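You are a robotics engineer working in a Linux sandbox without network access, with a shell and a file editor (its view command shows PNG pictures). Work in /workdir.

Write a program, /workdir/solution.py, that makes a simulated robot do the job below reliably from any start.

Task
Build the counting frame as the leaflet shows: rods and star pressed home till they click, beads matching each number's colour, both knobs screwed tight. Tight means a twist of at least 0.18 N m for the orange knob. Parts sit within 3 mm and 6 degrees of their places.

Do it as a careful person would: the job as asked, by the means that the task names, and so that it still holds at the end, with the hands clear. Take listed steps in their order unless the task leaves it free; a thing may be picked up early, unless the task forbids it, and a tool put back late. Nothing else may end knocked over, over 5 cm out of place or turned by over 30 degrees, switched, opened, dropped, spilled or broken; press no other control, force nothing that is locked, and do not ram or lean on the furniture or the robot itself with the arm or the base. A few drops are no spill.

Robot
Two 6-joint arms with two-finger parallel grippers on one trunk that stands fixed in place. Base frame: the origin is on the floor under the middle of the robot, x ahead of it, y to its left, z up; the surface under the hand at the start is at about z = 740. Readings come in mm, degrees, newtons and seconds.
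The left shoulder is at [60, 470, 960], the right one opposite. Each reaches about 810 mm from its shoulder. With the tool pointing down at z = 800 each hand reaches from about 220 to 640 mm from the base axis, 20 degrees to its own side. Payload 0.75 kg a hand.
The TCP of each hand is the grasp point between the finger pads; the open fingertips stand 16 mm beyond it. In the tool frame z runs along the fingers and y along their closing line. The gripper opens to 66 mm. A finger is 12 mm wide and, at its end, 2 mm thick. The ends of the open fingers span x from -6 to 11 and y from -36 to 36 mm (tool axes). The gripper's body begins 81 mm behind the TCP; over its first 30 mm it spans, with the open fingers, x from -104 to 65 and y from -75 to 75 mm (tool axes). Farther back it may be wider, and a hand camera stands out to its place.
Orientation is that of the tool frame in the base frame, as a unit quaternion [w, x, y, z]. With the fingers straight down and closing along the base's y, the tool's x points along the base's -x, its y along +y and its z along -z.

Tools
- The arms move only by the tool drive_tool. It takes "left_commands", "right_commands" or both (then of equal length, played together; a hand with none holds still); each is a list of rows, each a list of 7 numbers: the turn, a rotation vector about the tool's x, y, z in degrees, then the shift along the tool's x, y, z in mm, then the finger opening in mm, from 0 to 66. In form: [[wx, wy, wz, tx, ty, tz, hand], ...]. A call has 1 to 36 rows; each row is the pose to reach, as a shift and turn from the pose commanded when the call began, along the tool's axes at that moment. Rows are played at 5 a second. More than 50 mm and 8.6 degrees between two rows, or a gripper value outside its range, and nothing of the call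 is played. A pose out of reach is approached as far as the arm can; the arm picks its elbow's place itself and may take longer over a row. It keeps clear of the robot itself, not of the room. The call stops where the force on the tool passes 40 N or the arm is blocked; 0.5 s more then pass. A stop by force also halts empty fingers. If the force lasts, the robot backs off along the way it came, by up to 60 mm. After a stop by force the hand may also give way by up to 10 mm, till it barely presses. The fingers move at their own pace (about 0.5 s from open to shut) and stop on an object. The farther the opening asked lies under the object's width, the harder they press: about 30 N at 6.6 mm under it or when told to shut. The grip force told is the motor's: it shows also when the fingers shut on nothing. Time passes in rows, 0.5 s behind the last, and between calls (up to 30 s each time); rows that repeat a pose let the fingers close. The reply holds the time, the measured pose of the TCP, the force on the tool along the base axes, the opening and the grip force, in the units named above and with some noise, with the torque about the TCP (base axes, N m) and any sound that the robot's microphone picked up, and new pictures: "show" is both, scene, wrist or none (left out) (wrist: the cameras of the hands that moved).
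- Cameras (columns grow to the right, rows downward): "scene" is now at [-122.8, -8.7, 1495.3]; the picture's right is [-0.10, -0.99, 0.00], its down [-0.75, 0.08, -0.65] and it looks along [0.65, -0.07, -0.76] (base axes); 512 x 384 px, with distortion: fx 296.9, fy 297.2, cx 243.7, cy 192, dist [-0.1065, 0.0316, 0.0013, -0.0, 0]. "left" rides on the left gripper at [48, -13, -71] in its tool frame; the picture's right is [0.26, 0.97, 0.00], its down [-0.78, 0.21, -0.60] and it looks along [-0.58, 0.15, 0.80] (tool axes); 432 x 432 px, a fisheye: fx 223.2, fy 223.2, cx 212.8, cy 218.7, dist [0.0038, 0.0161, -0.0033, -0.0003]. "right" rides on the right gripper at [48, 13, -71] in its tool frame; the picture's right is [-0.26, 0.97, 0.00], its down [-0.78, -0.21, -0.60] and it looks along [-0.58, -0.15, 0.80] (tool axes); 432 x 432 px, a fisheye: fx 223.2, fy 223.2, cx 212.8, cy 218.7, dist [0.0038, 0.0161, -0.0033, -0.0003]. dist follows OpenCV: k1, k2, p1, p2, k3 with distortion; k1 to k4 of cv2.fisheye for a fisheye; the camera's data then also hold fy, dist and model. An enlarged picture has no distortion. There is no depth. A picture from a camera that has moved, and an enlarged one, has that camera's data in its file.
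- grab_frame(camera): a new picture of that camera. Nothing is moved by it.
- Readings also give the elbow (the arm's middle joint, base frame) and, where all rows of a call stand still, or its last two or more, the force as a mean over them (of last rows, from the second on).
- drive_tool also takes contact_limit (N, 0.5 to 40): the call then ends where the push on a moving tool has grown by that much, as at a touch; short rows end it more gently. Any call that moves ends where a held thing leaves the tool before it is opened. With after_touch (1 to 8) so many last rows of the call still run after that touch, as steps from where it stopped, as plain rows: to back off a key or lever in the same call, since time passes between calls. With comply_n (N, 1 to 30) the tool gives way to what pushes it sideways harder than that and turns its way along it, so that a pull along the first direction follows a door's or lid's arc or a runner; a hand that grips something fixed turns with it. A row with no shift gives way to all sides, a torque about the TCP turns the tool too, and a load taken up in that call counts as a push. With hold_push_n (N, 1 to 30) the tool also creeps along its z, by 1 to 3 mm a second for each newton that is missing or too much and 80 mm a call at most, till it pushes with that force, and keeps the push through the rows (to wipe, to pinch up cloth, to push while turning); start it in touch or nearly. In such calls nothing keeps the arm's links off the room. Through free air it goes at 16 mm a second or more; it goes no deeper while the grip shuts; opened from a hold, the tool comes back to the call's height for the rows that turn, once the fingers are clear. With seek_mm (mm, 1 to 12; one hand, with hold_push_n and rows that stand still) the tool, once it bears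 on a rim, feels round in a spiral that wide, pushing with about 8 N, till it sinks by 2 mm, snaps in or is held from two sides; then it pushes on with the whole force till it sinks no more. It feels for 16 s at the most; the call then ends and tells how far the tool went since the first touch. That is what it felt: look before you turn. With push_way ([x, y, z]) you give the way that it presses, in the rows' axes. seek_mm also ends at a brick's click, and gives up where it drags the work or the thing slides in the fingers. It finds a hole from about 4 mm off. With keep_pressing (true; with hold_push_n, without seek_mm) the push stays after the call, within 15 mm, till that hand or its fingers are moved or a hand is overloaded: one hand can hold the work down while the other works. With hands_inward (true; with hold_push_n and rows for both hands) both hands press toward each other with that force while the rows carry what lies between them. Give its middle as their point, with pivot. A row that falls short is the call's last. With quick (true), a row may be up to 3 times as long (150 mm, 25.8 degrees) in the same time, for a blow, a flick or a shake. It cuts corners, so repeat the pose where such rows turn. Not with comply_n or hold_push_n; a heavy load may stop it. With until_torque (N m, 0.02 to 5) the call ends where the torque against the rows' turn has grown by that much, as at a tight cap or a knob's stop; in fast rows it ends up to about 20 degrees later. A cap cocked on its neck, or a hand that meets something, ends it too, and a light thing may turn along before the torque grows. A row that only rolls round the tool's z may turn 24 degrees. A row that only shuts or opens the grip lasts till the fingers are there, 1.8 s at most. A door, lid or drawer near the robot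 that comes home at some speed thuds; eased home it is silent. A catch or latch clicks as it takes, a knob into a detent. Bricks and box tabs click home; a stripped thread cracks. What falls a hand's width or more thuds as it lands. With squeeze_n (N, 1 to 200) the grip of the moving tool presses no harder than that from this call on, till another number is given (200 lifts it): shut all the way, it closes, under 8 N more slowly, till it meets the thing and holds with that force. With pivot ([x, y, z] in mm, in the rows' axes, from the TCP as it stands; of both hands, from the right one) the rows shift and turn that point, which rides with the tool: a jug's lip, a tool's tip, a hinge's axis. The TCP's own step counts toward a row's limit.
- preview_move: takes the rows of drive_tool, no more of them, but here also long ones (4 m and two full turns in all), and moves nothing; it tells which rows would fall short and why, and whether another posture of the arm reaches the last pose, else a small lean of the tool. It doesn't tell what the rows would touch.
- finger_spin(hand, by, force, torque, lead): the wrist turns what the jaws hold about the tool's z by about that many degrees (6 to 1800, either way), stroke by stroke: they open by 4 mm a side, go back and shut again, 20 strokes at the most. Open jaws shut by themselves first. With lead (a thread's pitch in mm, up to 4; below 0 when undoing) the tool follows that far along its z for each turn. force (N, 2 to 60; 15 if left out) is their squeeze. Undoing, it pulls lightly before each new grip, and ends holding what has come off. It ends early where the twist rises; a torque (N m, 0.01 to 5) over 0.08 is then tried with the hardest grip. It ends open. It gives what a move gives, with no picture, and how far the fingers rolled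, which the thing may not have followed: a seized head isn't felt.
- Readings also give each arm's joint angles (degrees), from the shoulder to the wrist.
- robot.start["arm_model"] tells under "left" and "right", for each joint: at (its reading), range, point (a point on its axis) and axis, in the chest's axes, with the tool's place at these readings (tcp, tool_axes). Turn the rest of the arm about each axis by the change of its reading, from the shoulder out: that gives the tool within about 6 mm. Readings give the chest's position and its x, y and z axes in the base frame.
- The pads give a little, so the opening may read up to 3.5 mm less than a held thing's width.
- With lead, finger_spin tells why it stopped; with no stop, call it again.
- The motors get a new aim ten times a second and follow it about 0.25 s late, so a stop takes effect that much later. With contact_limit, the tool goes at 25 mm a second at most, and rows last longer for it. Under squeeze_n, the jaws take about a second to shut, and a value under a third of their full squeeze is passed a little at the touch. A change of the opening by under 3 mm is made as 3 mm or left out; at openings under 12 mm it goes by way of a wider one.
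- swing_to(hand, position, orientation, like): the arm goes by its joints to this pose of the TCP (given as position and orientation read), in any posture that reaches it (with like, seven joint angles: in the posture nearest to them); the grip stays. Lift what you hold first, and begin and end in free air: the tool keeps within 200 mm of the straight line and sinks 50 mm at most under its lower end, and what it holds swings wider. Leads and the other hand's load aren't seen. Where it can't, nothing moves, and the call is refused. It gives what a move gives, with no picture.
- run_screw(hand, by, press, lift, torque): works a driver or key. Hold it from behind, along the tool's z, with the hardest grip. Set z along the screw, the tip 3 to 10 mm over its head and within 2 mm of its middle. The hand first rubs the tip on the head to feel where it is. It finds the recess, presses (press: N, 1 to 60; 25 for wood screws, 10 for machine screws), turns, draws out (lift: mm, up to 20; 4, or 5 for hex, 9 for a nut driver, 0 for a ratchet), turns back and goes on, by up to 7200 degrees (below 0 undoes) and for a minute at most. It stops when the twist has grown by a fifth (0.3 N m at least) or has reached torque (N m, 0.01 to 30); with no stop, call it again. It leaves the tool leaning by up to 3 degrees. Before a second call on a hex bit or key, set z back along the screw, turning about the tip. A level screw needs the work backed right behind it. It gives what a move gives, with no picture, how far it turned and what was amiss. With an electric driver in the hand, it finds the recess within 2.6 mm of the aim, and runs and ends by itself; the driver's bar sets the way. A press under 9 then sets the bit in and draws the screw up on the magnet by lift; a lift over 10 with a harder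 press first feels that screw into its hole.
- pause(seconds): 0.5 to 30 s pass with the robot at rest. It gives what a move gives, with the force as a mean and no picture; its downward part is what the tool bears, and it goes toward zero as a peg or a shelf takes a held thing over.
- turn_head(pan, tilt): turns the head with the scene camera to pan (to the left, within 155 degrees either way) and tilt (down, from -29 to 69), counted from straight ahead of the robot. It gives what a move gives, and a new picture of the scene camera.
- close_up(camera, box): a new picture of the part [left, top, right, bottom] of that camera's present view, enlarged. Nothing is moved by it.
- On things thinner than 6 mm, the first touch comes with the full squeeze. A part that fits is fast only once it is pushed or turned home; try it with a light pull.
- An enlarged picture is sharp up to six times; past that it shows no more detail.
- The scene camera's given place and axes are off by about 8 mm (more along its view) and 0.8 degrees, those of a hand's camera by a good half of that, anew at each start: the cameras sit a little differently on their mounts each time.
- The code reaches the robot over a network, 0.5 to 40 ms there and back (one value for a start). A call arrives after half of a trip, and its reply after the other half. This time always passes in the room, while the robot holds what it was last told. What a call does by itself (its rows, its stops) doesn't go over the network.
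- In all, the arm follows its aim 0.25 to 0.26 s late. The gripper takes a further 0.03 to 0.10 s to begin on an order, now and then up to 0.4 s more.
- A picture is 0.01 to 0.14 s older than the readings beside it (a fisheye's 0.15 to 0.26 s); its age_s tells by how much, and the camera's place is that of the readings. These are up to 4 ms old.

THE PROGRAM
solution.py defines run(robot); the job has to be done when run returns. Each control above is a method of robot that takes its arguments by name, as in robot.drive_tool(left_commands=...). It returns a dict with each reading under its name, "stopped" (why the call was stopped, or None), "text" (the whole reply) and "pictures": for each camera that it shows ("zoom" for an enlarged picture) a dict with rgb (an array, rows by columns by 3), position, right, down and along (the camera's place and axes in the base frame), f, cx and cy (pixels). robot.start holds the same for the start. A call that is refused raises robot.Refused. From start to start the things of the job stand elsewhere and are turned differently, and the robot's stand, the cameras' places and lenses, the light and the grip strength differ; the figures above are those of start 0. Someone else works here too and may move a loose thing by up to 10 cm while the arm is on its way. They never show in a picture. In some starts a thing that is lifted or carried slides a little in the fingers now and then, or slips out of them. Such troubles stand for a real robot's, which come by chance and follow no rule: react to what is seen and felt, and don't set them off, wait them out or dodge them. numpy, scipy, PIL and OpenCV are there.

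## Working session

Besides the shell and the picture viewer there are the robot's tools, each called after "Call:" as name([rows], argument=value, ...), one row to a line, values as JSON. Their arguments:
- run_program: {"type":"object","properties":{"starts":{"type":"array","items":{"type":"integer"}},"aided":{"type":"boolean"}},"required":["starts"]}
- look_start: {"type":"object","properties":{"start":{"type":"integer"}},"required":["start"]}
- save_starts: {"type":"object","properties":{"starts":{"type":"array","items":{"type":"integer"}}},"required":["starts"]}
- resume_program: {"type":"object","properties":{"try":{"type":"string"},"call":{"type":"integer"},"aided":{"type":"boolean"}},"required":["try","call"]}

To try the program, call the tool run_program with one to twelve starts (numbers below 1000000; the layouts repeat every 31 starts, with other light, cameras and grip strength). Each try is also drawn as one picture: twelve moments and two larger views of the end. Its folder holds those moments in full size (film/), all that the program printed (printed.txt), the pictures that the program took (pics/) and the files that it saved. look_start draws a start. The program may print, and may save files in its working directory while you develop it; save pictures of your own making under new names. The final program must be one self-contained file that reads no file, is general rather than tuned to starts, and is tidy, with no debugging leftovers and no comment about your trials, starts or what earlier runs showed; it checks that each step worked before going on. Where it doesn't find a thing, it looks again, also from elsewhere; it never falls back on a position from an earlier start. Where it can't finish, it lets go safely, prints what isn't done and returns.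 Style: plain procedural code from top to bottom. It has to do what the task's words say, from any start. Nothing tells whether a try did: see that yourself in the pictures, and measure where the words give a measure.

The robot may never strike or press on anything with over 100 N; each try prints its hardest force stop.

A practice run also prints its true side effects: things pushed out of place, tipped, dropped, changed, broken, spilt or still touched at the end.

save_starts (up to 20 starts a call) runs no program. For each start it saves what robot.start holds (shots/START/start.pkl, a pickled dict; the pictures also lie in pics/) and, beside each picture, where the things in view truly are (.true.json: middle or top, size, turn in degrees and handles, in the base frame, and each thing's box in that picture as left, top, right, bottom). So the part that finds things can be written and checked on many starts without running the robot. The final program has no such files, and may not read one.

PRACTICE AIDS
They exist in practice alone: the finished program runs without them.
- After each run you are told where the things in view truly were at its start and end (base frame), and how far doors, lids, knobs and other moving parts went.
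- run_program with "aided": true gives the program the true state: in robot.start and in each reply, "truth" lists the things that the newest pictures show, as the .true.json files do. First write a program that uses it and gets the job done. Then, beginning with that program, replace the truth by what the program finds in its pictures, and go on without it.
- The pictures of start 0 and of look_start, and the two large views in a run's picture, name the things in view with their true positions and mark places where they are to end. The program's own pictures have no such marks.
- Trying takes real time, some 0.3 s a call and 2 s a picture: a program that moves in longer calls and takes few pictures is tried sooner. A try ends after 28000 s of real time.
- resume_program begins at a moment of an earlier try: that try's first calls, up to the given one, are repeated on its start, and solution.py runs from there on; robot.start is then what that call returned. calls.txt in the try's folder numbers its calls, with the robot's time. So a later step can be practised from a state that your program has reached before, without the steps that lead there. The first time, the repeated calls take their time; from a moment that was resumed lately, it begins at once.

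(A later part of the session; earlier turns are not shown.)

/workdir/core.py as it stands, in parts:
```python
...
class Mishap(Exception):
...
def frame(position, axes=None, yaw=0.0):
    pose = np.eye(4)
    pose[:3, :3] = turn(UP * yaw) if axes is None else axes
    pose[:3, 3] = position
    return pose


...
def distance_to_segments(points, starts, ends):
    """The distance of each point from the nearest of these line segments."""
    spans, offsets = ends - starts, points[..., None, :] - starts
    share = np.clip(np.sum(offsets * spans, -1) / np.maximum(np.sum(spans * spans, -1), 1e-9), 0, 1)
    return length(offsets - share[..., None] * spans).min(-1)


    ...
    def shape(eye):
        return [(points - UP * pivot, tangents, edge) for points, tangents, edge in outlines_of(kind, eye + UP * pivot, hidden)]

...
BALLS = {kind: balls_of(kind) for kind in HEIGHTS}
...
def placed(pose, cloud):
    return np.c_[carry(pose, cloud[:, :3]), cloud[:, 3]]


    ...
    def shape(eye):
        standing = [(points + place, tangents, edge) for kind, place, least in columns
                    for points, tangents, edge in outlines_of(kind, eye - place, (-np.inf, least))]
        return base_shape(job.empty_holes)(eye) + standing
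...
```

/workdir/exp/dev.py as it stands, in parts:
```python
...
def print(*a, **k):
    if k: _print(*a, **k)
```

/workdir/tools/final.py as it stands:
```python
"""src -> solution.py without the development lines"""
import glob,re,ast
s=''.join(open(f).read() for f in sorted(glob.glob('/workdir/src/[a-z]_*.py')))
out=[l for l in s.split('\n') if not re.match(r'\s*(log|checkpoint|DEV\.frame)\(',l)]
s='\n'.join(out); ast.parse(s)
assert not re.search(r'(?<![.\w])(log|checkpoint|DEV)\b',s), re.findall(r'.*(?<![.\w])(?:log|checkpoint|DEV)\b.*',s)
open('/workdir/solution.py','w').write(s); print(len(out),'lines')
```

Call:
run_program(starts=[20,21,22,23,24,25,26,27,28,29,30])

```text
start 20: the program ran to its end; ended at 1349 s after 858 calls; force stops 0; side effects: none; picture: runs/049_start20/film.png
truly, at the start (base frame, mm): counting frame base middle [569.0, 8.0, 813.0], turned 108.0 degrees; purple bead middle [642.0, 325.0, 754.0], turned 168.0 degrees; blue bead middle [498.0, 389.0, 754.0], turned -89.0 degrees; blue bead middle [697.0, 360.0, 754.0], turned -89.0 degrees; red bead middle [565.0, 357.0, 754.0], turned -89.0 degrees; red bead middle [698.0, 294.0, 754.0], turned -89.0 degrees; red bead middle [563.0, 423.0, 754.0], turned -89.0 degrees; green bead middle [499.0, 323.0, 754.0], turned -89.0 degrees; green bead middle [695.0, 426.0, 754.0], turned -89.0 degrees; green bead middle [566.0, 291.0, 754.0], turned -89.0 degrees; green bead middle [630.0, 392.0, 754.0], turned -89.0 degrees; top rail middle [561.0, -194.0, 765.0], turned -3.0 degrees; bead rod middle [533.0, -385.0, 812.0], turned -92.0 degrees; bead rod middle [583.0, -387.0, 812.0], turned -92.0 degrees; bead rod middle [633.0, -389.0, 812.0], turned -92.0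 degrees; bead rod middle [683.0, -391.0, 812.0], turned -92.0 degrees
truly, at the end (base frame, mm): counting frame base middle [282.0, -14.0, 813.0], turned 91.0 degrees; purple bead middle [266.0, -90.0, 779.0], turned 109.0 degrees; blue bead middle [265.0, -40.0, 779.0], turned -146.0 degrees; blue bead middle [265.0, -39.0, 797.0], turned -145.0 degrees; red bead middle [263.0, 10.0, 779.0], turned -148.0 degrees; red bead middle [264.0, 11.0, 815.0], turned -156.0 degrees; red bead middle [264.0, 10.0, 797.0], turned 138.0 degrees; green bead middle [262.0, 59.0, 779.0], turned -133.0 degrees; green bead middle [263.0, 60.0, 833.0], turned 168.0 degrees; green bead middle [262.0, 59.0, 797.0], turned -132.0 degrees; green bead middle [263.0, 60.0, 815.0], turned -136.0 degrees; top rail middle [264.0, -14.0, 878.0], turned 91.0 degrees; bead rod middle [265.0, -90.0, 815.0], turned -44.0 degrees; bead rod middle [264.0, -40.0, 815.0], turned -44.0 degrees; orange knob middle [266.0, -137.0, 892.0], turned -130.0 degrees; orange knob middle [261.0, 107.0, 892.0], turned 119.0 degrees
The counting frame is built.

start 21: the program ran to its end; ended at 1306 s after 814 calls; force stops 0; side effects: none; picture: runs/049_start21/film.png
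truly, at the start (base frame, mm): counting frame base middle [574.0, -36.0, 813.0], turned -80.0 degrees; purple bead middle [573.0, 289.0, 754.0], turned -79.0 degrees; blue bead middle [431.0, 328.0, 754.0], turned -79.0 degrees; blue bead middle [631.0, 335.0, 754.0], turned -79.0 degrees; red bead middle [502.0, 309.0, 754.0], turned -79.0 degrees; red bead middle [644.0, 270.0, 754.0], turned -79.0 degrees; red bead middle [489.0, 373.0, 754.0], turned -79.0 degrees; green bead middle [444.0, 263.0, 754.0], turned -79.0 degrees; green bead middle [618.0, 399.0, 754.0], turned -79.0 degrees; green bead middle [515.0, 244.0, 754.0], turned -79.0 degrees; green bead middle [560.0, 354.0, 754.0], turned -79.0 degrees; top rail middle [366.0, -129.0, 750.0], turned -112.0 degrees; bead rod middle [480.0, -437.0, 812.0], turned -88.0 degrees; bead rod middle [530.0, -435.0, 812.0], turned -88.0 degrees; bead rod middle [580.0, -434.0, 812.0], turned -88.0 degrees; bead rod middle [630.0, -432.0, 812.0], turned -88.0 degrees
truly, at the end (base frame, mm): counting frame base middle [290.0, -11.0, 813.0], turned -86.0 degrees; purple bead middle [304.0, 65.0, 779.0], turned -122.0 degrees; blue bead middle [307.0, 14.0, 779.0], turned -121.0 degrees; blue bead middle [307.0, 15.0, 797.0], turned -135.0 degrees; red bead middle [310.0, -36.0, 779.0], turned -134.0 degrees; red bead middle [309.0, -35.0, 815.0], turned -137.0 degrees; red bead middle [310.0, -36.0, 797.0], turned -103.0 degrees; green bead middle [312.0, -85.0, 833.0], turned -76.0 degrees; green bead middle [312.0, -85.0, 815.0], turned -111.0 degrees; green bead middle [312.0, -84.0, 779.0], turned -154.0 degrees; green bead middle [312.0, -84.0, 797.0], turned -167.0 degrees; top rail middle [309.0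, -11.0, 878.0], turned -86.0 degrees; bead rod middle [313.0, -85.0, 815.0], turned -30.0 degrees; bead rod middle [310.0, -35.0, 815.0], turned -15.0 degrees; bead rod middle [307.0, 15.0, 815.0], turned -18.0 degrees; bead rod middle [304.0, 65.0, 815.0], turned -23.0 degrees
While making room: the rail is not where it was.
While drawing the base: stopped in row 16 (right hand): the held thing left the tool; the commanded pose is now the measured one.
The counting frame is built.

start 22: the program ran to its end; ended at 442 s after 267 calls; force stops 0; side effects: none; picture: runs/049_start22/film.png
truly, at the start (base frame, mm): counting frame base middle [561.0, 22.0, 813.0], turned -85.0 degrees; purple bead middle [578.0, 263.0, 754.0], turned -134.0 degrees; blue bead middle [461.0, 343.0, 754.0], turned -90.0 degrees; blue bead middle [659.0, 310.0, 754.0], turned -90.0 degrees; red bead middle [516.0, 303.0, 754.0], turned 158.0 degrees; red bead middle [659.0, 244.0, 754.0], turned -90.0 degrees; red bead middle [527.0, 376.0, 754.0], turned -90.0 degrees; green bead middle [461.0, 277.0, 754.0], turned -90.0 degrees; green bead middle [659.0, 376.0, 754.0], turned -90.0 degrees; green bead middle [527.0, 244.0, 754.0], turned -90.0 degrees; green bead middle [593.0, 343.0, 754.0], turned -90.0 degrees; top rail middle [440.0, -46.0, 750.0], turned -84.0 degrees; bead rod middle [478.0, -441.0, 812.0], turned -89.0 degrees; bead rod middle [528.0, -440.0, 812.0], turned -89.0 degrees; bead rod middle [578.0, -440.0, 812.0], turned -89.0 degrees; bead rod middle [628.0, -439.0, 812.0], turned -89.0 degrees
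truly, at the end (base frame, mm): counting frame base middle [476.0, 15.0, 813.0], turned -88.0 degrees; purple bead middle [578.0, 263.0, 754.0], turned -134.0 degrees; blue bead middle [461.0, 343.0, 754.0], turned -90.0 degrees; blue bead middle [659.0, 310.0, 754.0], turned -90.0 degrees; red bead middle [516.0, 303.0, 754.0], turned 158.0 degrees; red bead middle [659.0, 244.0, 754.0], turned -90.0 degrees; red bead middle [527.0, 376.0, 754.0], turned -90.0 degrees; green bead middle [461.0, 277.0, 754.0], turned -90.0 degrees; green bead middle [659.0, 376.0, 754.0], turned -90.0 degrees; green bead middle [527.0, 244.0, 754.0], turned -90.0 degrees; green bead middle [593.0, 343.0, 754.0], turned -90.0 degrees; top rail middle [403.0, -42.0, 750.0], turned -88.0 degrees; bead rod middle [478.0, -441.0, 812.0], turned -89.0 degrees; bead rod middle [528.0, -440.0, 812.0], turned -89.0 degrees; bead rod middle [578.0, -440.0, 812.0], turned -89.0 degrees; bead rod middle [628.0, -439.0, 812.0], turned -89.0 degrees
Stopped: the base could not be brought within reach.
Not done: rod 1, rod 2, rod 3, rod 4, purple bead 1, blue bead 1, blue bead 2, red bead 1, red bead 2, red bead 3, green bead 1, green bead 2, green bead 3, green bead 4, the top rail, knob 1, knob 2, the star.

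start 23: the program ran to its end; ended at 1159 s after 729 calls; force stops 0; side effects: none; picture: runs/049_start23/film.png
truly, at the start (base frame, mm): counting frame base middle [580.0, 94.0, 813.0], turned -101.0 degrees; purple bead middle [602.0, 387.0, 754.0], turned 75.0 degrees; blue bead middle [447.0, 434.0, 754.0], turned -86.0 degrees; blue bead middle [647.0, 415.0, 754.0], turned -86.0 degrees; red bead middle [515.0, 406.0, 754.0], turned -86.0 degrees; red bead middle [651.0, 349.0, 754.0], turned -86.0 degrees; red bead middle [510.0, 471.0, 754.0], turned -86.0 degrees; green bead middle [452.0, 368.0, 754.0], turned -86.0 degrees; green bead middle [642.0, 481.0, 754.0], turned -86.0 degrees; green bead middle [520.0, 340.0, 754.0], turned -86.0 degrees; green bead middle [578.0, 443.0, 754.0], turned -86.0 degrees; top rail middle [442.0, -71.0, 761.0], turned -97.0 degrees; bead rod middle [485.0, -328.0, 812.0], turned -90.0 degrees; bead rod middle [535.0, -328.0, 812.0], turned -90.0 degrees; bead rod middle [585.0, -328.0, 812.0], turned -90.0 degrees; bead rod middle [635.0, -328.0, 812.0], turned -90.0 degrees
truly, at the end (base frame, mm): counting frame base middle [283.0, -2.0, 813.0], turned -98.0 degrees; purple bead middle [311.0, 69.0, 779.0], turned 21.0 degrees; blue bead middle [304.0, 20.0, 779.0], turned -144.0 degrees; blue bead middle [304.0, 20.0, 797.0], turned -141.0 degrees; red bead middle [297.0, -29.0, 815.0], turned -142.0 degrees; green bead middle [290.0, -78.0, 779.0], turned -137.0 degrees; green bead middle [289.0, -78.0, 833.0], turned -174.0 degrees; green bead middle [289.0, -79.0, 797.0], turned -138.0 degrees; green bead middle [290.0, -78.0, 815.0], turned -139.0 degrees; top rail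 middle [301.0, -5.0, 878.0], turned -98.0 degrees; bead rod middle [311.0, 70.0, 815.0], turned -39.0 degrees; bead rod middle [304.0, 20.0, 815.0], turned -53.0 degrees; bead rod middle [297.0, -29.0, 815.0], turned -53.0 degrees; orange knob middle [318.0, 117.0, 892.0], turned 59.0 degrees; orange knob middle [283.0, -125.0, 892.0], turned -131.0 degrees; star topper middle [302.0, -3.0, 887.0], turned -27.0 degrees
The counting frame is built.

start 24: the program ran to its end; ended at 1218 s after 757 calls; force stops 0; side effects: none; picture: runs/049_start24/film.png
truly, at the start (base frame, mm): counting frame base middle [500.0, 66.0, 813.0], turned -66.0 degrees; purple bead middle [608.0, 320.0, 754.0], turned -163.0 degrees; blue bead middle [461.0, 393.0, 754.0], turned -90.0 degrees; blue bead middle [659.0, 360.0, 754.0], turned -90.0 degrees; red bead middle [509.0, 365.0, 754.0], turned 44.0 degrees; red bead middle [659.0, 294.0, 754.0], turned -90.0 degrees; red bead middle [527.0, 426.0, 754.0], turned -90.0 degrees; green bead middle [461.0, 327.0, 754.0], turned -90.0 degrees; green bead middle [659.0, 426.0, 754.0], turned -90.0 degrees; green bead middle [527.0, 294.0, 754.0], turned -90.0 degrees; green bead middle [593.0, 393.0, 754.0], turned -90.0 degrees; top rail middle [553.0, -228.0, 764.0], turned -173.0 degrees; bead rod middle [479.0, -392.0, 812.0], turned -90.0 degrees; bead rod middle [529.0, -392.0, 812.0], turned -90.0 degrees; bead rod middle [579.0, -392.0, 812.0], turned -90.0 degrees; bead rod middle [629.0, -393.0, 812.0], turned -90.0 degrees
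truly, at the end (base frame, mm): counting frame base middle [290.0, -7.0, 813.0], turned -92.0 degrees; purple bead middle [311.0, 68.0, 779.0], turned 148.0 degrees; blue bead middle [309.0, 17.0, 779.0], turned -137.0 degrees; blue bead middle [309.0, 18.0, 797.0], turned -129.0 degrees; red bead middle [307.0, -32.0, 779.0], turned -1.0 degrees; red bead middle [308.0, -33.0, 815.0], turned -136.0 degrees; red bead middle [308.0, -33.0, 797.0], turned -93.0 degrees; green bead middle [305.0, -83.0, 815.0], turned -111.0 degrees; green bead middle [305.0, -82.0, 833.0], turned -179.0 degrees; green bead middle [305.0, -83.0, 797.0], turned -137.0 degrees; green bead middle [305.0, -82.0, 779.0], turned -138.0 degrees; top rail middle [308.0, -8.0, 878.0], turned -92.0 degrees; bead rod middle [311.0, 68.0, 815.0], turned -46.0 degrees; bead rod middle [309.0, 18.0, 815.0], turned -47.0 degrees; bead rod middle [307.0, -32.0, 815.0], turned -46.0 degrees; orange knob middle [313.0, 115.0, 892.0], turned -24.0 degrees
At the rail: stopped in row 6 (right hand): the held thing left the tool; the commanded pose is now the measured one.
The counting frame is built.

start 25: the program ran to its end; ended at 1095 s after 702 calls; force stops 0; side effects: none; picture: runs/049_start25/film.png
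truly, at the start (base frame, mm): counting frame base middle [524.0, -78.0, 813.0], turned 108.0 degrees; purple bead middle [610.0, 232.0, 754.0], turned -15.0 degrees; blue bead middle [461.0, 293.0, 754.0], turned -90.0 degrees; blue bead middle [659.0, 260.0, 754.0], turned -90.0 degrees; red bead middle [513.0, 278.0, 754.0], turned 69.0 degrees; red bead middle [659.0, 194.0, 754.0], turned -90.0 degrees; red bead middle [527.0, 326.0, 754.0], turned -90.0 degrees; green bead middle [461.0, 227.0, 754.0], turned -90.0 degrees; green bead middle [659.0, 326.0, 754.0], turned -90.0 degrees; green bead middle [527.0, 194.0, 754.0], turned -90.0 degrees; green bead middle [593.0, 293.0, 754.0], turned -90.0 degrees; top rail middle [560.0, -330.0, 763.0], turned 0.0 degrees; bead rod middle [485.0, -478.0, 812.0], turned -90.0 degrees; bead rod middle [535.0, -478.0, 812.0], turned -90.0 degrees; bead rod middle [585.0, -478.0, 812.0], turned -90.0 degrees; bead rod middle [635.0, -478.0, 812.0], turned -90.0 degrees
truly, at the end (base frame, mm): counting frame base middle [282.0, -10.0, 813.0], turned 90.0 degrees; purple bead middle [265.0, -84.0, 779.0], turned -83.0 degrees; blue bead middle [264.0, -34.0, 779.0], turned -151.0 degrees; blue bead middle [265.0, -34.0, 797.0], turned -154.0 degrees; red bead middle [264.0, 15.0, 797.0], turned 26.0 degrees; red bead middle [264.0, 15.0, 815.0], turned -105.0 degrees; red bead middle [264.0, 16.0, 779.0], turned -91.0 degrees; green bead middle [264.0, 66.0, 797.0], turned -121.0 degrees; green bead middle [264.0, 66.0, 833.0], turned -135.0 degrees; green bead middle [264.0, 66.0, 779.0], turned -114.0 degrees; green bead middle [264.0, 66.0, 815.0], turned -136.0 degrees; top rail middle [264.0, -9.0, 878.0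], turned 90.0 degrees; bead rod middle [264.0, -85.0, 815.0], turned -11.0 degrees; bead rod middle [264.0, -35.0, 815.0], turned -28.0 degrees; bead rod middle [264.0, 15.0, 815.0], turned 1.0 degrees; orange knob middle [264.0, -132.0, 892.0], turned -129.0 degrees
The counting frame is built.

start 26: the program ran to its end; ended at 1138 s after 717 calls; force stops 0; side effects: none; picture: runs/049_start26/film.png
truly, at the start (base frame, mm): counting frame base middle [516.0, 13.0, 813.0], turned -97.0 degrees; purple bead middle [593.0, 327.0, 754.0], turned -90.0 degrees; blue bead middle [461.0, 393.0, 754.0], turned -90.0 degrees; blue bead middle [659.0, 360.0, 754.0], turned -90.0 degrees; red bead middle [511.0, 375.0, 754.0], turned -138.0 degrees; red bead middle [659.0, 294.0, 754.0], turned -90.0 degrees; red bead middle [527.0, 426.0, 754.0], turned -90.0 degrees; green bead middle [461.0, 327.0, 754.0], turned -90.0 degrees; green bead middle [659.0, 426.0, 754.0], turned -90.0 degrees; green bead middle [527.0, 294.0, 754.0], turned -90.0 degrees; green bead middle [593.0, 393.0, 754.0], turned -90.0 degrees; top rail middle [539.0, -239.0, 765.0], turned 180.0 degrees; bead rod middle [485.0, -378.0, 812.0], turned -90.0 degrees; bead rod middle [535.0, -378.0, 812.0], turned -90.0 degrees; bead rod middle [585.0, -378.0, 812.0], turned -90.0 degrees; bead rod middle [635.0, -378.0, 812.0], turned -90.0 degrees
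truly, at the end (base frame, mm): counting frame base middle [278.0, 7.0, 813.0], turned -96.0 degrees; purple bead middle [303.0, 79.0, 779.0], turned -136.0 degrees; blue bead middle [298.0, 30.0, 779.0], turned -144.0 degrees; blue bead middle [298.0, 29.0, 797.0], turned -144.0 degrees; red bead middle [292.0, -20.0, 779.0], turned 129.0 degrees; red bead middle [294.0, -20.0, 815.0], turned -149.0 degrees; red bead middle [292.0, -20.0, 797.0], turned -99.0 degrees; green bead middle [287.0, -69.0, 815.0], turned -143.0 degrees; green bead middle [287.0, -69.0, 833.0], turned -172.0 degrees; green bead middle [287.0, -69.0, 797.0], turned -143.0 degrees; green bead middle [287.0, -69.0, 779.0], turned -138.0 degrees; top rail middle [296.0, 4.0, 878.0], turned -96.0 degrees; bead rod middle [304.0, 79.0, 815.0], turned -36.0 degrees; bead rod middle [298.0, 30.0, 815.0], turned -36.0 degrees; bead rod middle [293.0, -20.0, 815.0], turned -32.0 degrees; orange knob middle [309.0, 126.0, 892.0], turned -36.0 degrees
The counting frame is built.

start 27: the program ran to its end; ended at 1169 s after 723 calls; force stops 0; side effects: none; picture: runs/049_start27/film.png
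truly, at the start (base frame, mm): counting frame base middle [561.0, 11.0, 813.0], turned -65.0 degrees; purple bead middle [598.0, 265.0, 754.0], turned 36.0 degrees; blue bead middle [451.0, 346.0, 754.0], turned -91.0 degrees; blue bead middle [649.0, 311.0, 754.0], turned -91.0 degrees; red bead middle [517.0, 312.0, 754.0], turned -91.0 degrees; red bead middle [648.0, 245.0, 754.0], turned -91.0 degrees; red bead middle [518.0, 378.0, 754.0], turned -91.0 degrees; green bead middle [451.0, 280.0, 754.0], turned -91.0 degrees; green bead middle [650.0, 377.0, 754.0], turned -91.0 degrees; green bead middle [516.0, 246.0, 754.0], turned -91.0 degrees; green bead middle [588.0, 357.0, 754.0], turned -11.0 degrees; top rail middle [560.0, -280.0, 763.0], turned 0.0 degrees; bead rod middle [485.0, -428.0, 812.0], turned -90.0 degrees; bead rod middle [535.0, -428.0, 812.0], turned -90.0 degrees; bead rod middle [585.0, -428.0, 812.0], turned -90.0 degrees; orange knob middle [470.0, -354.0, 757.0], turned -90.0 degrees
truly, at the end (base frame, mm): counting frame base middle [289.0, 1.0, 813.0], turned -90.0 degrees; purple bead middle [307.0, 76.0, 779.0], turned -8.0 degrees; blue bead middle [307.0, 26.0, 779.0], turned -136.0 degrees; blue bead middle [307.0, 26.0, 797.0], turned -136.0 degrees; red bead middle [307.0, -24.0, 779.0], turned -136.0 degrees; red bead middle [307.0, -24.0, 815.0], turned -138.0 degrees; red bead middle [307.0, -23.0, 797.0], turned -106.0 degrees; green bead middle [307.0, -73.0, 779.0], turned -136.0 degrees; green bead middle [307.0, -73.0, 833.0], turned -169.0 degrees; green bead middle [307.0, -73.0, 815.0], turned -136.0 degrees; green bead middle [307.0, -73.0, 797.0], turned -57.0 degrees; top rail middle [307.0, 1.0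, 878.0], turned 90.0 degrees; bead rod middle [307.0, 76.0, 815.0], turned -22.0 degrees; bead rod middle [306.0, -24.0, 815.0], turned -32.0 degrees; bead rod middle [307.0, 26.0, 815.0], turned -34.0 degrees; orange knob middle [307.0, 123.0, 892.0], turned 94.0 degrees
The counting frame is built.

start 28: the program ran to its end; ended at 1243 s after 775 calls; force stops 0; side effects: none; picture: runs/049_start28/film.png
truly, at the start (base frame, mm): counting frame base middle [566.0, -19.0, 813.0], turned -106.0 degrees; purple bead middle [590.0, 278.0, 754.0], turned -90.0 degrees; blue bead middle [458.0, 344.0, 754.0], turned -90.0 degrees; blue bead middle [656.0, 310.0, 754.0], turned -90.0 degrees; red bead middle [524.0, 311.0, 754.0], turned -90.0 degrees; red bead middle [656.0, 244.0, 754.0], turned -90.0 degrees; red bead middle [525.0, 377.0, 754.0], turned -90.0 degrees; green bead middle [458.0, 278.0, 754.0], turned -90.0 degrees; green bead middle [657.0, 376.0, 754.0], turned -90.0 degrees; green bead middle [524.0, 245.0, 754.0], turned -90.0 degrees; green bead middle [590.0, 344.0, 754.0], turned -90.0 degrees; top rail middle [560.0, -280.0, 763.0], turned 0.0 degrees; bead rod middle [485.0, -428.0, 812.0], turned -90.0 degrees; bead rod middle [535.0, -428.0, 812.0], turned -90.0 degrees; bead rod middle [585.0, -428.0, 812.0], turned -90.0 degrees; bead rod middle [635.0, -428.0, 812.0], turned -90.0 degrees
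truly, at the end (base frame, mm): counting frame base middle [287.0, -17.0, 813.0], turned -86.0 degrees; purple bead middle [300.0, 58.0, 779.0], turned -130.0 degrees; blue bead middle [304.0, 8.0, 779.0], turned -146.0 degrees; blue bead middle [303.0, 8.0, 797.0], turned -136.0 degrees; red bead middle [307.0, -41.0, 779.0], turned -147.0 degrees; red bead middle [307.0, -41.0, 815.0], turned -116.0 degrees; red bead middle [307.0, -41.0, 797.0], turned 161.0 degrees; green bead middle [310.0, -91.0, 833.0], turned -178.0 degrees; green bead middle [310.0, -90.0, 797.0], turned -163.0 degrees; green bead middle [310.0, -90.0, 815.0], turned -170.0 degrees; green bead middle [310.0, -90.0, 779.0], turned -146.0 degrees; top rail middle [305.0, -17.0, 878.0], turned 94.0 degrees; bead rod middle [310.0, -91.0, 815.0], turned -41.0 degrees; bead rod middle [306.0, -41.0, 815.0], turned -28.0 degrees; bead rod middle [303.0, 9.0, 815.0], turned -28.0 degrees; bead rod middle [300.0, 59.0, 815.0], turned -34.0 degrees
The counting frame is built.

start 29: the program ran to its end; ended at 1324 s after 814 calls; force stops 0; side effects: none; picture: runs/049_start29/film.png
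truly, at the start (base frame, mm): counting frame base middle [538.0, 26.0, 813.0], turned -43.0 degrees; purple bead middle [576.0, 328.0, 754.0], turned -94.0 degrees; blue bead middle [449.0, 403.0, 754.0], turned -94.0 degrees; blue bead middle [645.0, 356.0, 754.0], turned -94.0 degrees; red bead middle [513.0, 365.0, 754.0], turned -94.0 degrees; red bead middle [640.0, 290.0, 754.0], turned -94.0 degrees; red bead middle [517.0, 431.0, 754.0], turned -94.0 degrees; green bead middle [445.0, 337.0, 754.0], turned -94.0 degrees; green bead middle [649.0, 422.0, 754.0], turned -94.0 degrees; green bead middle [508.0, 299.0, 754.0], turned -94.0 degrees; green bead middle [581.0, 394.0, 754.0], turned -94.0 degrees; top rail middle [545.0, -212.0, 765.0], turned 177.0 degrees; bead rod middle [483.0, -400.0, 812.0], turned -94.0 degrees; bead rod middle [533.0, -403.0, 812.0], turned -94.0 degrees; bead rod middle [582.0, -406.0, 812.0], turned -94.0 degrees; bead rod middle [632.0, -409.0, 812.0], turned -94.0 degrees
truly, at the end (base frame, mm): counting frame base middle [283.0, -8.0, 813.0], turned -91.0 degrees; purple bead middle [303.0, 67.0, 779.0], turned -133.0 degrees; blue bead middle [302.0, 17.0, 779.0], turned -134.0 degrees; blue bead middle [302.0, 17.0, 797.0], turned -138.0 degrees; red bead middle [302.0, -33.0, 779.0], turned -138.0 degrees; red bead middle [301.0, -33.0, 815.0], turned -142.0 degrees; red bead middle [301.0, -34.0, 797.0], turned 164.0 degrees; green bead middle [300.0, -83.0, 833.0], turned 179.0 degrees; green bead middle [300.0, -82.0, 797.0], turned -168.0 degrees; green bead middle [300.0, -82.0, 815.0], turned -168.0 degrees; green bead middle [300.0, -82.0, 779.0], turned -153.0 degrees; top rail middle [301.0, -9.0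, 878.0], turned -91.0 degrees; bead rod middle [302.0, 17.0, 815.0], turned -48.0 degrees; bead rod middle [301.0, -33.0, 815.0], turned -41.0 degrees; bead rod middle [303.0, 67.0, 815.0], turned -43.0 degrees; orange knob middle [303.0, 114.0, 892.0], turned -43.0 degrees
The counting frame is built.

start 30: the program ran to its end; ended at 1223 s after 759 calls; force stops 0; side effects: none; picture: runs/049_start30/film.png
truly, at the start (base frame, mm): counting frame base middle [588.0, -101.0, 813.0], turned -87.0 degrees; purple bead middle [560.0, 203.0, 754.0], turned -93.0 degrees; blue bead middle [431.0, 275.0, 754.0], turned -93.0 degrees; blue bead middle [627.0, 233.0, 754.0], turned -93.0 degrees; red bead middle [507.0, 240.0, 754.0], turned 106.0 degrees; red bead middle [624.0, 167.0, 754.0], turned -93.0 degrees; red bead middle [498.0, 305.0, 754.0], turned -93.0 degrees; green bead middle [428.0, 209.0, 754.0], turned -93.0 degrees; green bead middle [630.0, 299.0, 754.0], turned -93.0 degrees; green bead middle [492.0, 173.0, 754.0], turned -93.0 degrees; green bead middle [571.0, 249.0, 754.0], turned -94.0 degrees; top rail middle [403.0, -210.0, 750.0], turned 63.0 degrees; bead rod middle [485.0, -478.0, 812.0], turned -90.0 degrees; bead rod middle [535.0, -478.0, 812.0], turned -90.0 degrees; bead rod middle [585.0, -478.0, 812.0], turned -90.0 degrees; bead rod middle [635.0, -478.0, 812.0], turned -90.0 degrees
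truly, at the end (base frame, mm): counting frame base middle [286.0, -15.0, 813.0], turned -81.0 degrees; purple bead middle [291.0, 61.0, 779.0], turned -179.0 degrees; blue bead middle [300.0, 12.0, 779.0], turned -135.0 degrees; blue bead middle [300.0, 12.0, 797.0], turned -149.0 degrees; red bead middle [308.0, -37.0, 797.0], turned 52.0 degrees; red bead middle [308.0, -36.0, 815.0], turned -135.0 degrees; red bead middle [308.0, -37.0, 779.0], turned -148.0 degrees; green bead middle [316.0, -86.0, 833.0], turned 176.0 degrees; green bead middle [316.0, -86.0, 797.0], turned -166.0 degrees; green bead middle [315.0, -86.0, 815.0], turned -135.0 degrees; green bead middle [316.0, -86.0, 779.0], turned -151.0 degrees; top rail middle [304.0, -13.0, 878.0], turned 99.0 degrees; bead rod middle [316.0, -86.0, 815.0], turned -39.0 degrees; bead rod middle [308.0, -37.0, 815.0], turned -46.0 degrees; bead rod middle [300.0, 13.0, 815.0], turned -48.0 degrees; bead rod middle [292.0, 62.0, 815.0], turned -29.0 degrees
The counting frame is built.
```

```bash
cd /workdir
cp solution.py /tmp/solution_049.py; cp solution.py runs/solution_049.py; cat runs/049_start22/calls.txt | cut -c1-110 | awk 'NR%1==0' | sed -n 1,5p; ls runs/049_start22 runs/049_start22/pics | head -30
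```

```text
1 1.8 s swing_to
2 3.4 s swing_to
3 4.6 s turn_head
4 4.6 s close_up
5 4.7 s close_up
runs/049_start22:
calls.txt
film
film.png
pics
printed.txt
solution.py

runs/049_start22/pics:
000_left.json
000_left.png
000_right.json
000_right.png
000_scene.json
000_scene.png
003_scene.json
003_scene.png
004_zoom.json
004_zoom.png
005_zoom.json
005_zoom.png
008_zoom.json
008_zoom.png
012_zoom.json
012_zoom.png
015_zoom.json
015_zoom.png
019_zoom.json
019_zoom.png
022_zoom.json
```

View /workdir/runs/049_start22/film.png

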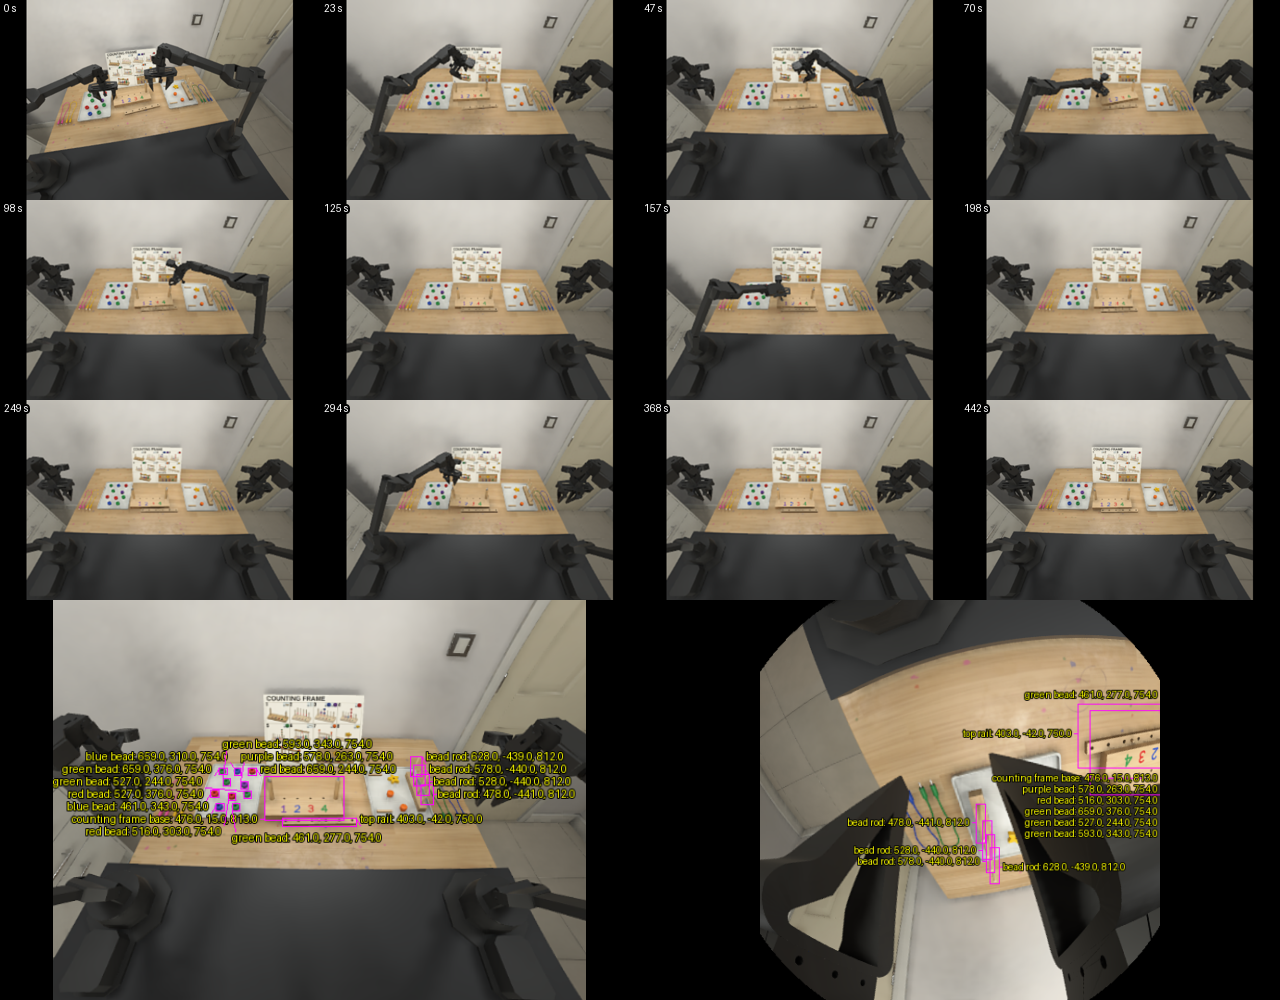

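```bash
cd /workdir; ls runs/049_start21/film; python3 - <<'EOF'
import cv2, numpy as np, glob
rows=[]
for s in (21,23,30,24):
    fs=sorted(glob.glob(f'runs/049_start{s}/film/*'))
    ims=[cv2.imread(f) for f in fs]
    ims=[cv2.resize(i[110:270,130:390],None,fx=1.25,fy=1.25,interpolation=cv2.INTER_CUBIC) for i in ims if i is not None and i.shape[:2]==(384,512)]
    print(len(ims))
    rows.append(np.hstack([ims[k] for k in (0,1,2,9,-1)]))
cv2.imwrite('view/a.png',np.vstack(rows))
EOF
```

```text
00_0s.png
01_33s.png
02_84s.png
03_135s.png
04_219s.png
05_306s.png
06_470s.png
07_649s.png
08_801s.png
09_938s.png
10_1159s.png
11_1306s.png
0Traceback (most recent call last):
  File "<stdin>", line 8, in <module>
IndexError: list index out of range
```

View /workdir/view/a.png

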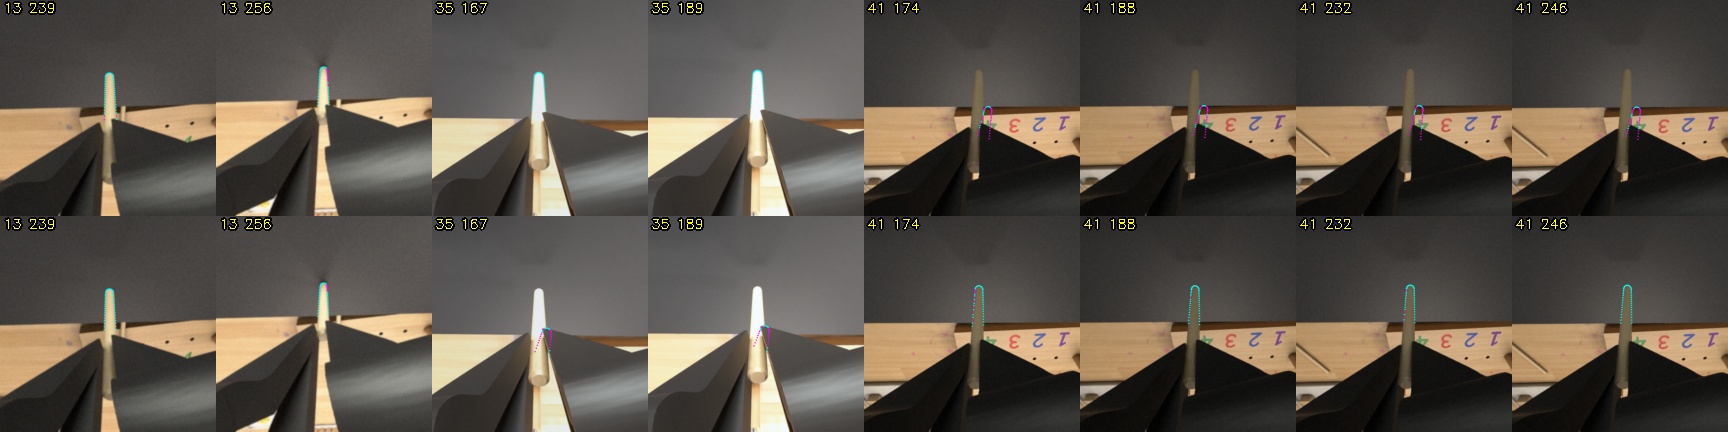

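```bash
cd /workdir; cat > tools/film.py <<'EOF'
import cv2, numpy as np, glob, sys
run,starts,ks=sys.argv[1],sys.argv[2].split(','),[int(k) for k in sys.argv[3].split(',')]
rows=[]
for s in starts:
    fs=sorted(glob.glob(f'runs/{run}_start{s}/film/*')); r=[]
    for k in ks:
        i=cv2.imread(fs[k]); H,W=i.shape[:2]
        i=cv2.resize(i[int(.25*H):int(.70*H),int(.2*W):int(.78*W)],(390,228),interpolation=cv2.INTER_CUBIC)
        cv2.putText(i,s+' '+fs[k].split('_')[-1][:-4],(3,14),0,.5,(0,0,255),1); r.append(i)
    rows.append(np.hstack(r))
cv2.imwrite('view/a.png',np.vstack(rows))
EOF
python3 tools/film.py 049 21,23,30 1,2,3,4
```

```text
(no output)
```

View /workdir/view/a.png

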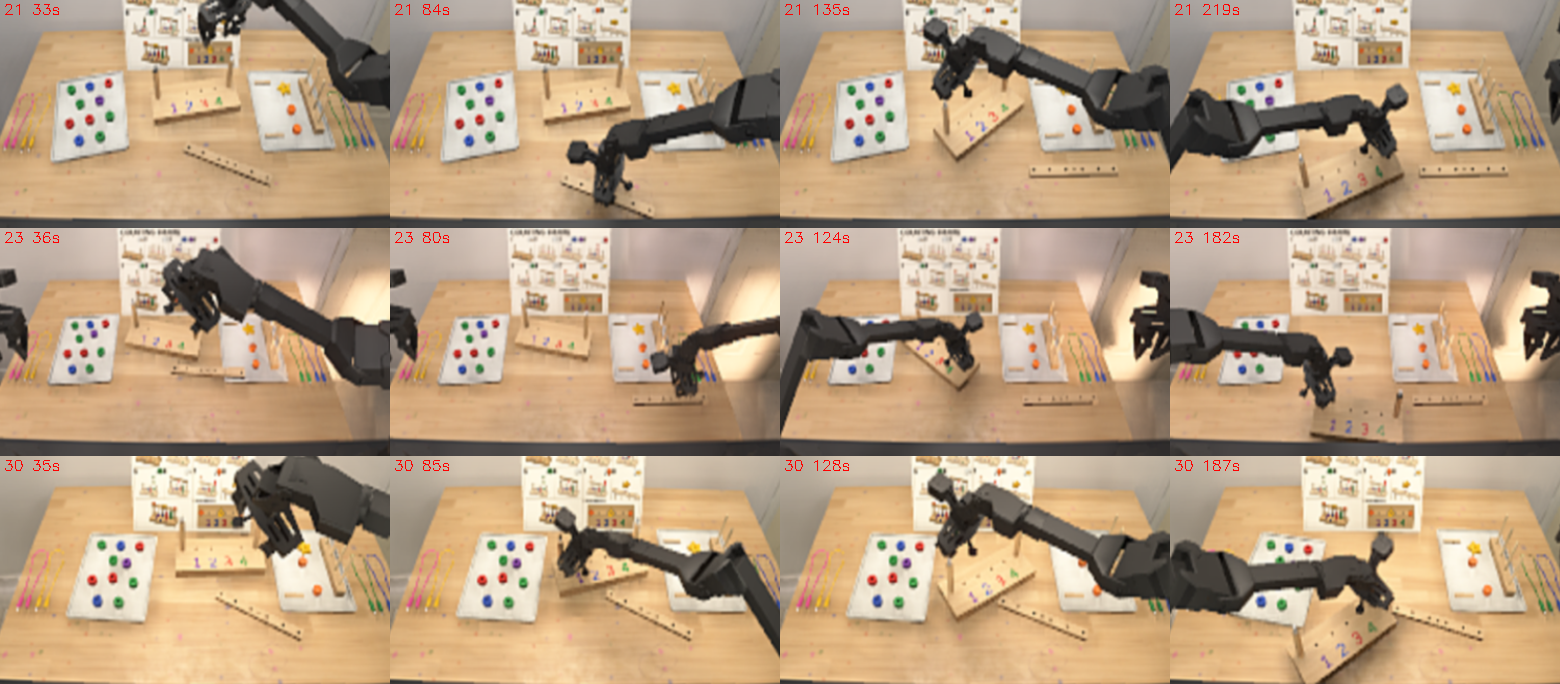

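```bash
cd /workdir; ls shots | tr '\n' ' '; ls shots/1 shots/1/pics; python3 - <<'EOF'
import json,glob
f=sorted(glob.glob('shots/1/pics/*scene*.true.json'))[0]; print(open(f).read()[:600])
EOF
```

```text
0 1 10 11 12 13 14 15 16 17 18 19 2 3 31 32 33 34 4 5 6 7 8 9 shots/1:
pics
start.pkl

shots/1/pics:
000_left.json
000_left.png
000_left.true.json
000_right.json
000_right.png
000_right.true.json
000_scene.json
000_scene.png
000_scene.true.json
{"time_s": 0.0, "things": [{"name": "counting frame base", "centre": [565.0, 29.0, 813.0], "size": [290.0, 120.0, 147.0], "yaw": -102.0, "tilt": 0, "foot_top_z": [740.0, 887.0], "box": [190, 151, 279, 212]}, {"name": "purple bead", "centre": [564.0, 343.0, 754.0], "size": [30.0, 30.0, 18.0], "yaw": -95.0, "tilt": 0, "foot_top_z": [745.0, 763.0], "box": [142, 185, 152, 194]}, {"name": "blue bead", "centre": [438.0, 420.0, 754.0], "size": [30.0, 30.0, 18.0], "yaw": -95.0, "tilt": 0, "foot_top_z": [745.0, 763.0], "box": [110, 212, 121, 222]}, {"name": "blue bead", "centre": [633.0, 370.0, 754.0],
```

Call:
save_starts(starts=[20,21,22,23,24,25,26,27,28,29,30])

```text
shots/20: start.pkl, pics/000_scene.true.json, pics/000_right.true.json, pics/000_left.true.json
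shots/21: start.pkl, pics/000_scene.true.json, pics/000_right.true.json, pics/000_left.true.json
shots/22: start.pkl, pics/000_scene.true.json, pics/000_right.true.json, pics/000_left.true.json
shots/23: start.pkl, pics/000_scene.true.json, pics/000_right.true.json, pics/000_left.true.json
shots/24: start.pkl, pics/000_scene.true.json, pics/000_right.true.json, pics/000_left.true.json
shots/25: start.pkl, pics/000_scene.true.json, pics/000_right.true.json, pics/000_left.true.json
shots/26: start.pkl, pics/000_scene.true.json, pics/000_right.true.json, pics/000_left.true.json
shots/27: start.pkl, pics/000_scene.true.json, pics/000_right.true.json, pics/000_left.true.json
shots/28: start.pkl, pics/000_scene.true.json, pics/000_right.true.json, pics/000_left.true.json
shots/29: start.pkl, pics/000_scene.true.json, pics/000_right.true.json, pics/000_left.true.json
shots/30: start.pkl, pics/000_scene.true.json, pics/000_right.true.json, pics/000_left.true.json
```

```bash
cd /workdir; cat > tools/lay.py <<'EOF'
import sys; sys.path.insert(0,'/workdir/tools')
from dv import *
import json,glob
def things(s):
    T=[]
    for f in sorted(glob.glob(f'shots/{s}/pics/*.true.json')):
        for t in json.load(open(f))['things']:
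            if not any(u['name']==t['name'] and u['centre']==t['centre'] for u in T): T.append(t)
    return T
if __name__=='__main__':
  for s in range(31):
    T=things(s); b=[t for t in T if 'base' in t['name']][0]; r=[t for t in T if 'rail' in t['name']]
    way=np.array([[285,-10],b['centre'][:2]])
    o=[(round(distance_to_segments(np.array([t['centre'][:2]]),way[:1],way[1:])[0]),t['name']) for t in T if 'base' not in t['name'] and 'rail' not in t['name']]
    if r:
        r=r[0]; P=placed(frame(r['centre'],yaw=r['yaw']),BALLS['rail'])[:,:2]; d=distance_to_segments(P,way[:1],way[1:])
        print(s,b['centre'][:2],b['yaw'],'rail',r['centre'],r['yaw'],r['tilt'],round(d.min()),round(d[P[:,0]<b['centre'][0]].min()),'old',r['centre'][0]<440 and abs(r['centre'][1])<200,min(o))
    else: print(s,'no rail')
EOF
python3 tools/lay.py
```

```text
0 [506.0, 61.0] -25.0 rail [524.0, -163.0, 761.0] -17.0 12 139 139 old False (214, 'green bead')
1 [565.0, 29.0] -102.0 rail [365.0, -94.0, 750.0] -81.0 0 0 0 old True (282, 'red bead')
2 [495.0, 56.0] -30.0 rail [548.0, -223.0, 763.0] 2.0 0 240 240 old False (242, 'green bead')
3 [517.0, -68.0] 145.0 rail [560.0, -330.0, 763.0] 0.0 0 254 254 old False (257, 'green bead')
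4 [497.0, 54.0] -24.0 rail [560.0, -230.0, 763.0] 0.0 0 245 245 old False (235, 'green bead')
5 [523.0, 56.0] -171.0 rail [499.0, -130.0, 750.0] 7.0 0 146 146 old False (238, 'green bead')
6 [545.0, 72.0] -97.0 rail [543.0, -192.0, 765.0] 165.0 2 175 175 old False (226, 'green bead')
7 [554.0, -99.0] -83.0 rail [561.0, -339.0, 763.0] -3.0 0 231 231 old False (270, 'green bead')
8 [553.0, 83.0] -65.0 rail [559.0, -411.0, 752.0] 179.0 9 417 417 old False (262, 'green bead')
9 [506.0, 12.0] -48.0 rail [560.0, -230.0, 763.0] 0.0 0 225 225 old False (283, 'green bead')
10 [527.0, -12.0] -89.0 rail [560.0, -280.0, 763.0] 0.0 0 260 260 old False (279, 'green bead')
11 [585.0, 20.0] 91.0 rail [533.0, -225.0, 765.0] 168.0 1 192 192 old False (284, 'green bead')
12 [508.0, -14.0] -162.0 rail [560.0, -330.0, 763.0] 0.0 0 308 308 old False (209, 'green bead')
13 [545.0, -2.0] -171.0 rail [589.0, -213.0, 761.0] -21.0 9 155 155 old False (226, 'green bead')
14 [536.0, 103.0] -126.0 rail [503.0, -116.0, 764.0] -117.0 6 99 126 old False (241, 'green bead')
15 [502.0, 24.0] 18.0 rail [494.0, -151.0, 750.0] 178.0 0 139 139 old False (274, 'green bead')
16 [527.0, -33.0] 50.0 rail [533.0, -212.0, 757.0] -179.0 35 171 171 old False (269, 'green bead')
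17 [503.0, 41.0] -84.0 rail [511.0, -451.0, 761.0] -13.0 9 417 417 old False (252, 'green bead')
18 [513.0, 54.0] -132.0 rail [535.0, -205.0, 765.0] -1.0 0 211 211 old False (269, 'green bead')
19 [495.0, 37.0] -66.0 rail [555.0, -236.0, 763.0] -2.0 0 239 239 old False (248, 'green bead')
20 [569.0, 8.0] 108.0 rail [561.0, -194.0, 765.0] -3.0 0 178 178 old False (283, 'green bead')
21 [574.0, -36.0] -80.0 rail [366.0, -129.0, 750.0] -112.0 0 2 2 old True (274, 'green bead')
22 [561.0, 22.0] -85.0 rail [440.0, -46.0, 750.0] -84.0 0 2 2 old False (224, 'green bead')
23 [580.0, 94.0] -101.0 rail [442.0, -71.0, 761.0] -97.0 4 2 2 old False (253, 'green bead')
24 [500.0, 66.0] -66.0 rail [553.0, -228.0, 764.0] -173.0 2 259 259 old False (230, 'green bead')
25 [524.0, -78.0] 108.0 rail [560.0, -330.0, 763.0] 0.0 0 244 244 old False (262, 'green bead')
26 [516.0, 13.0] -97.0 rail [539.0, -239.0, 765.0] 180.0 0 232 232 old False (281, 'green bead')
27 [561.0, 11.0] -65.0 rail [560.0, -280.0, 763.0] 0.0 0 272 272 old False (238, 'green bead')
28 [566.0, -19.0] -106.0 rail [560.0, -280.0, 763.0] 0.0 0 253 253 old False (263, 'green bead')
29 [538.0, 26.0] -43.0 rail [545.0, -212.0, 765.0] 177.0 0 204 204 old False (275, 'green bead')
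30 [588.0, -101.0] -87.0 rail [403.0, -210.0, 750.0] 63.0 0 29 29 old False (235, 'green bead')
```

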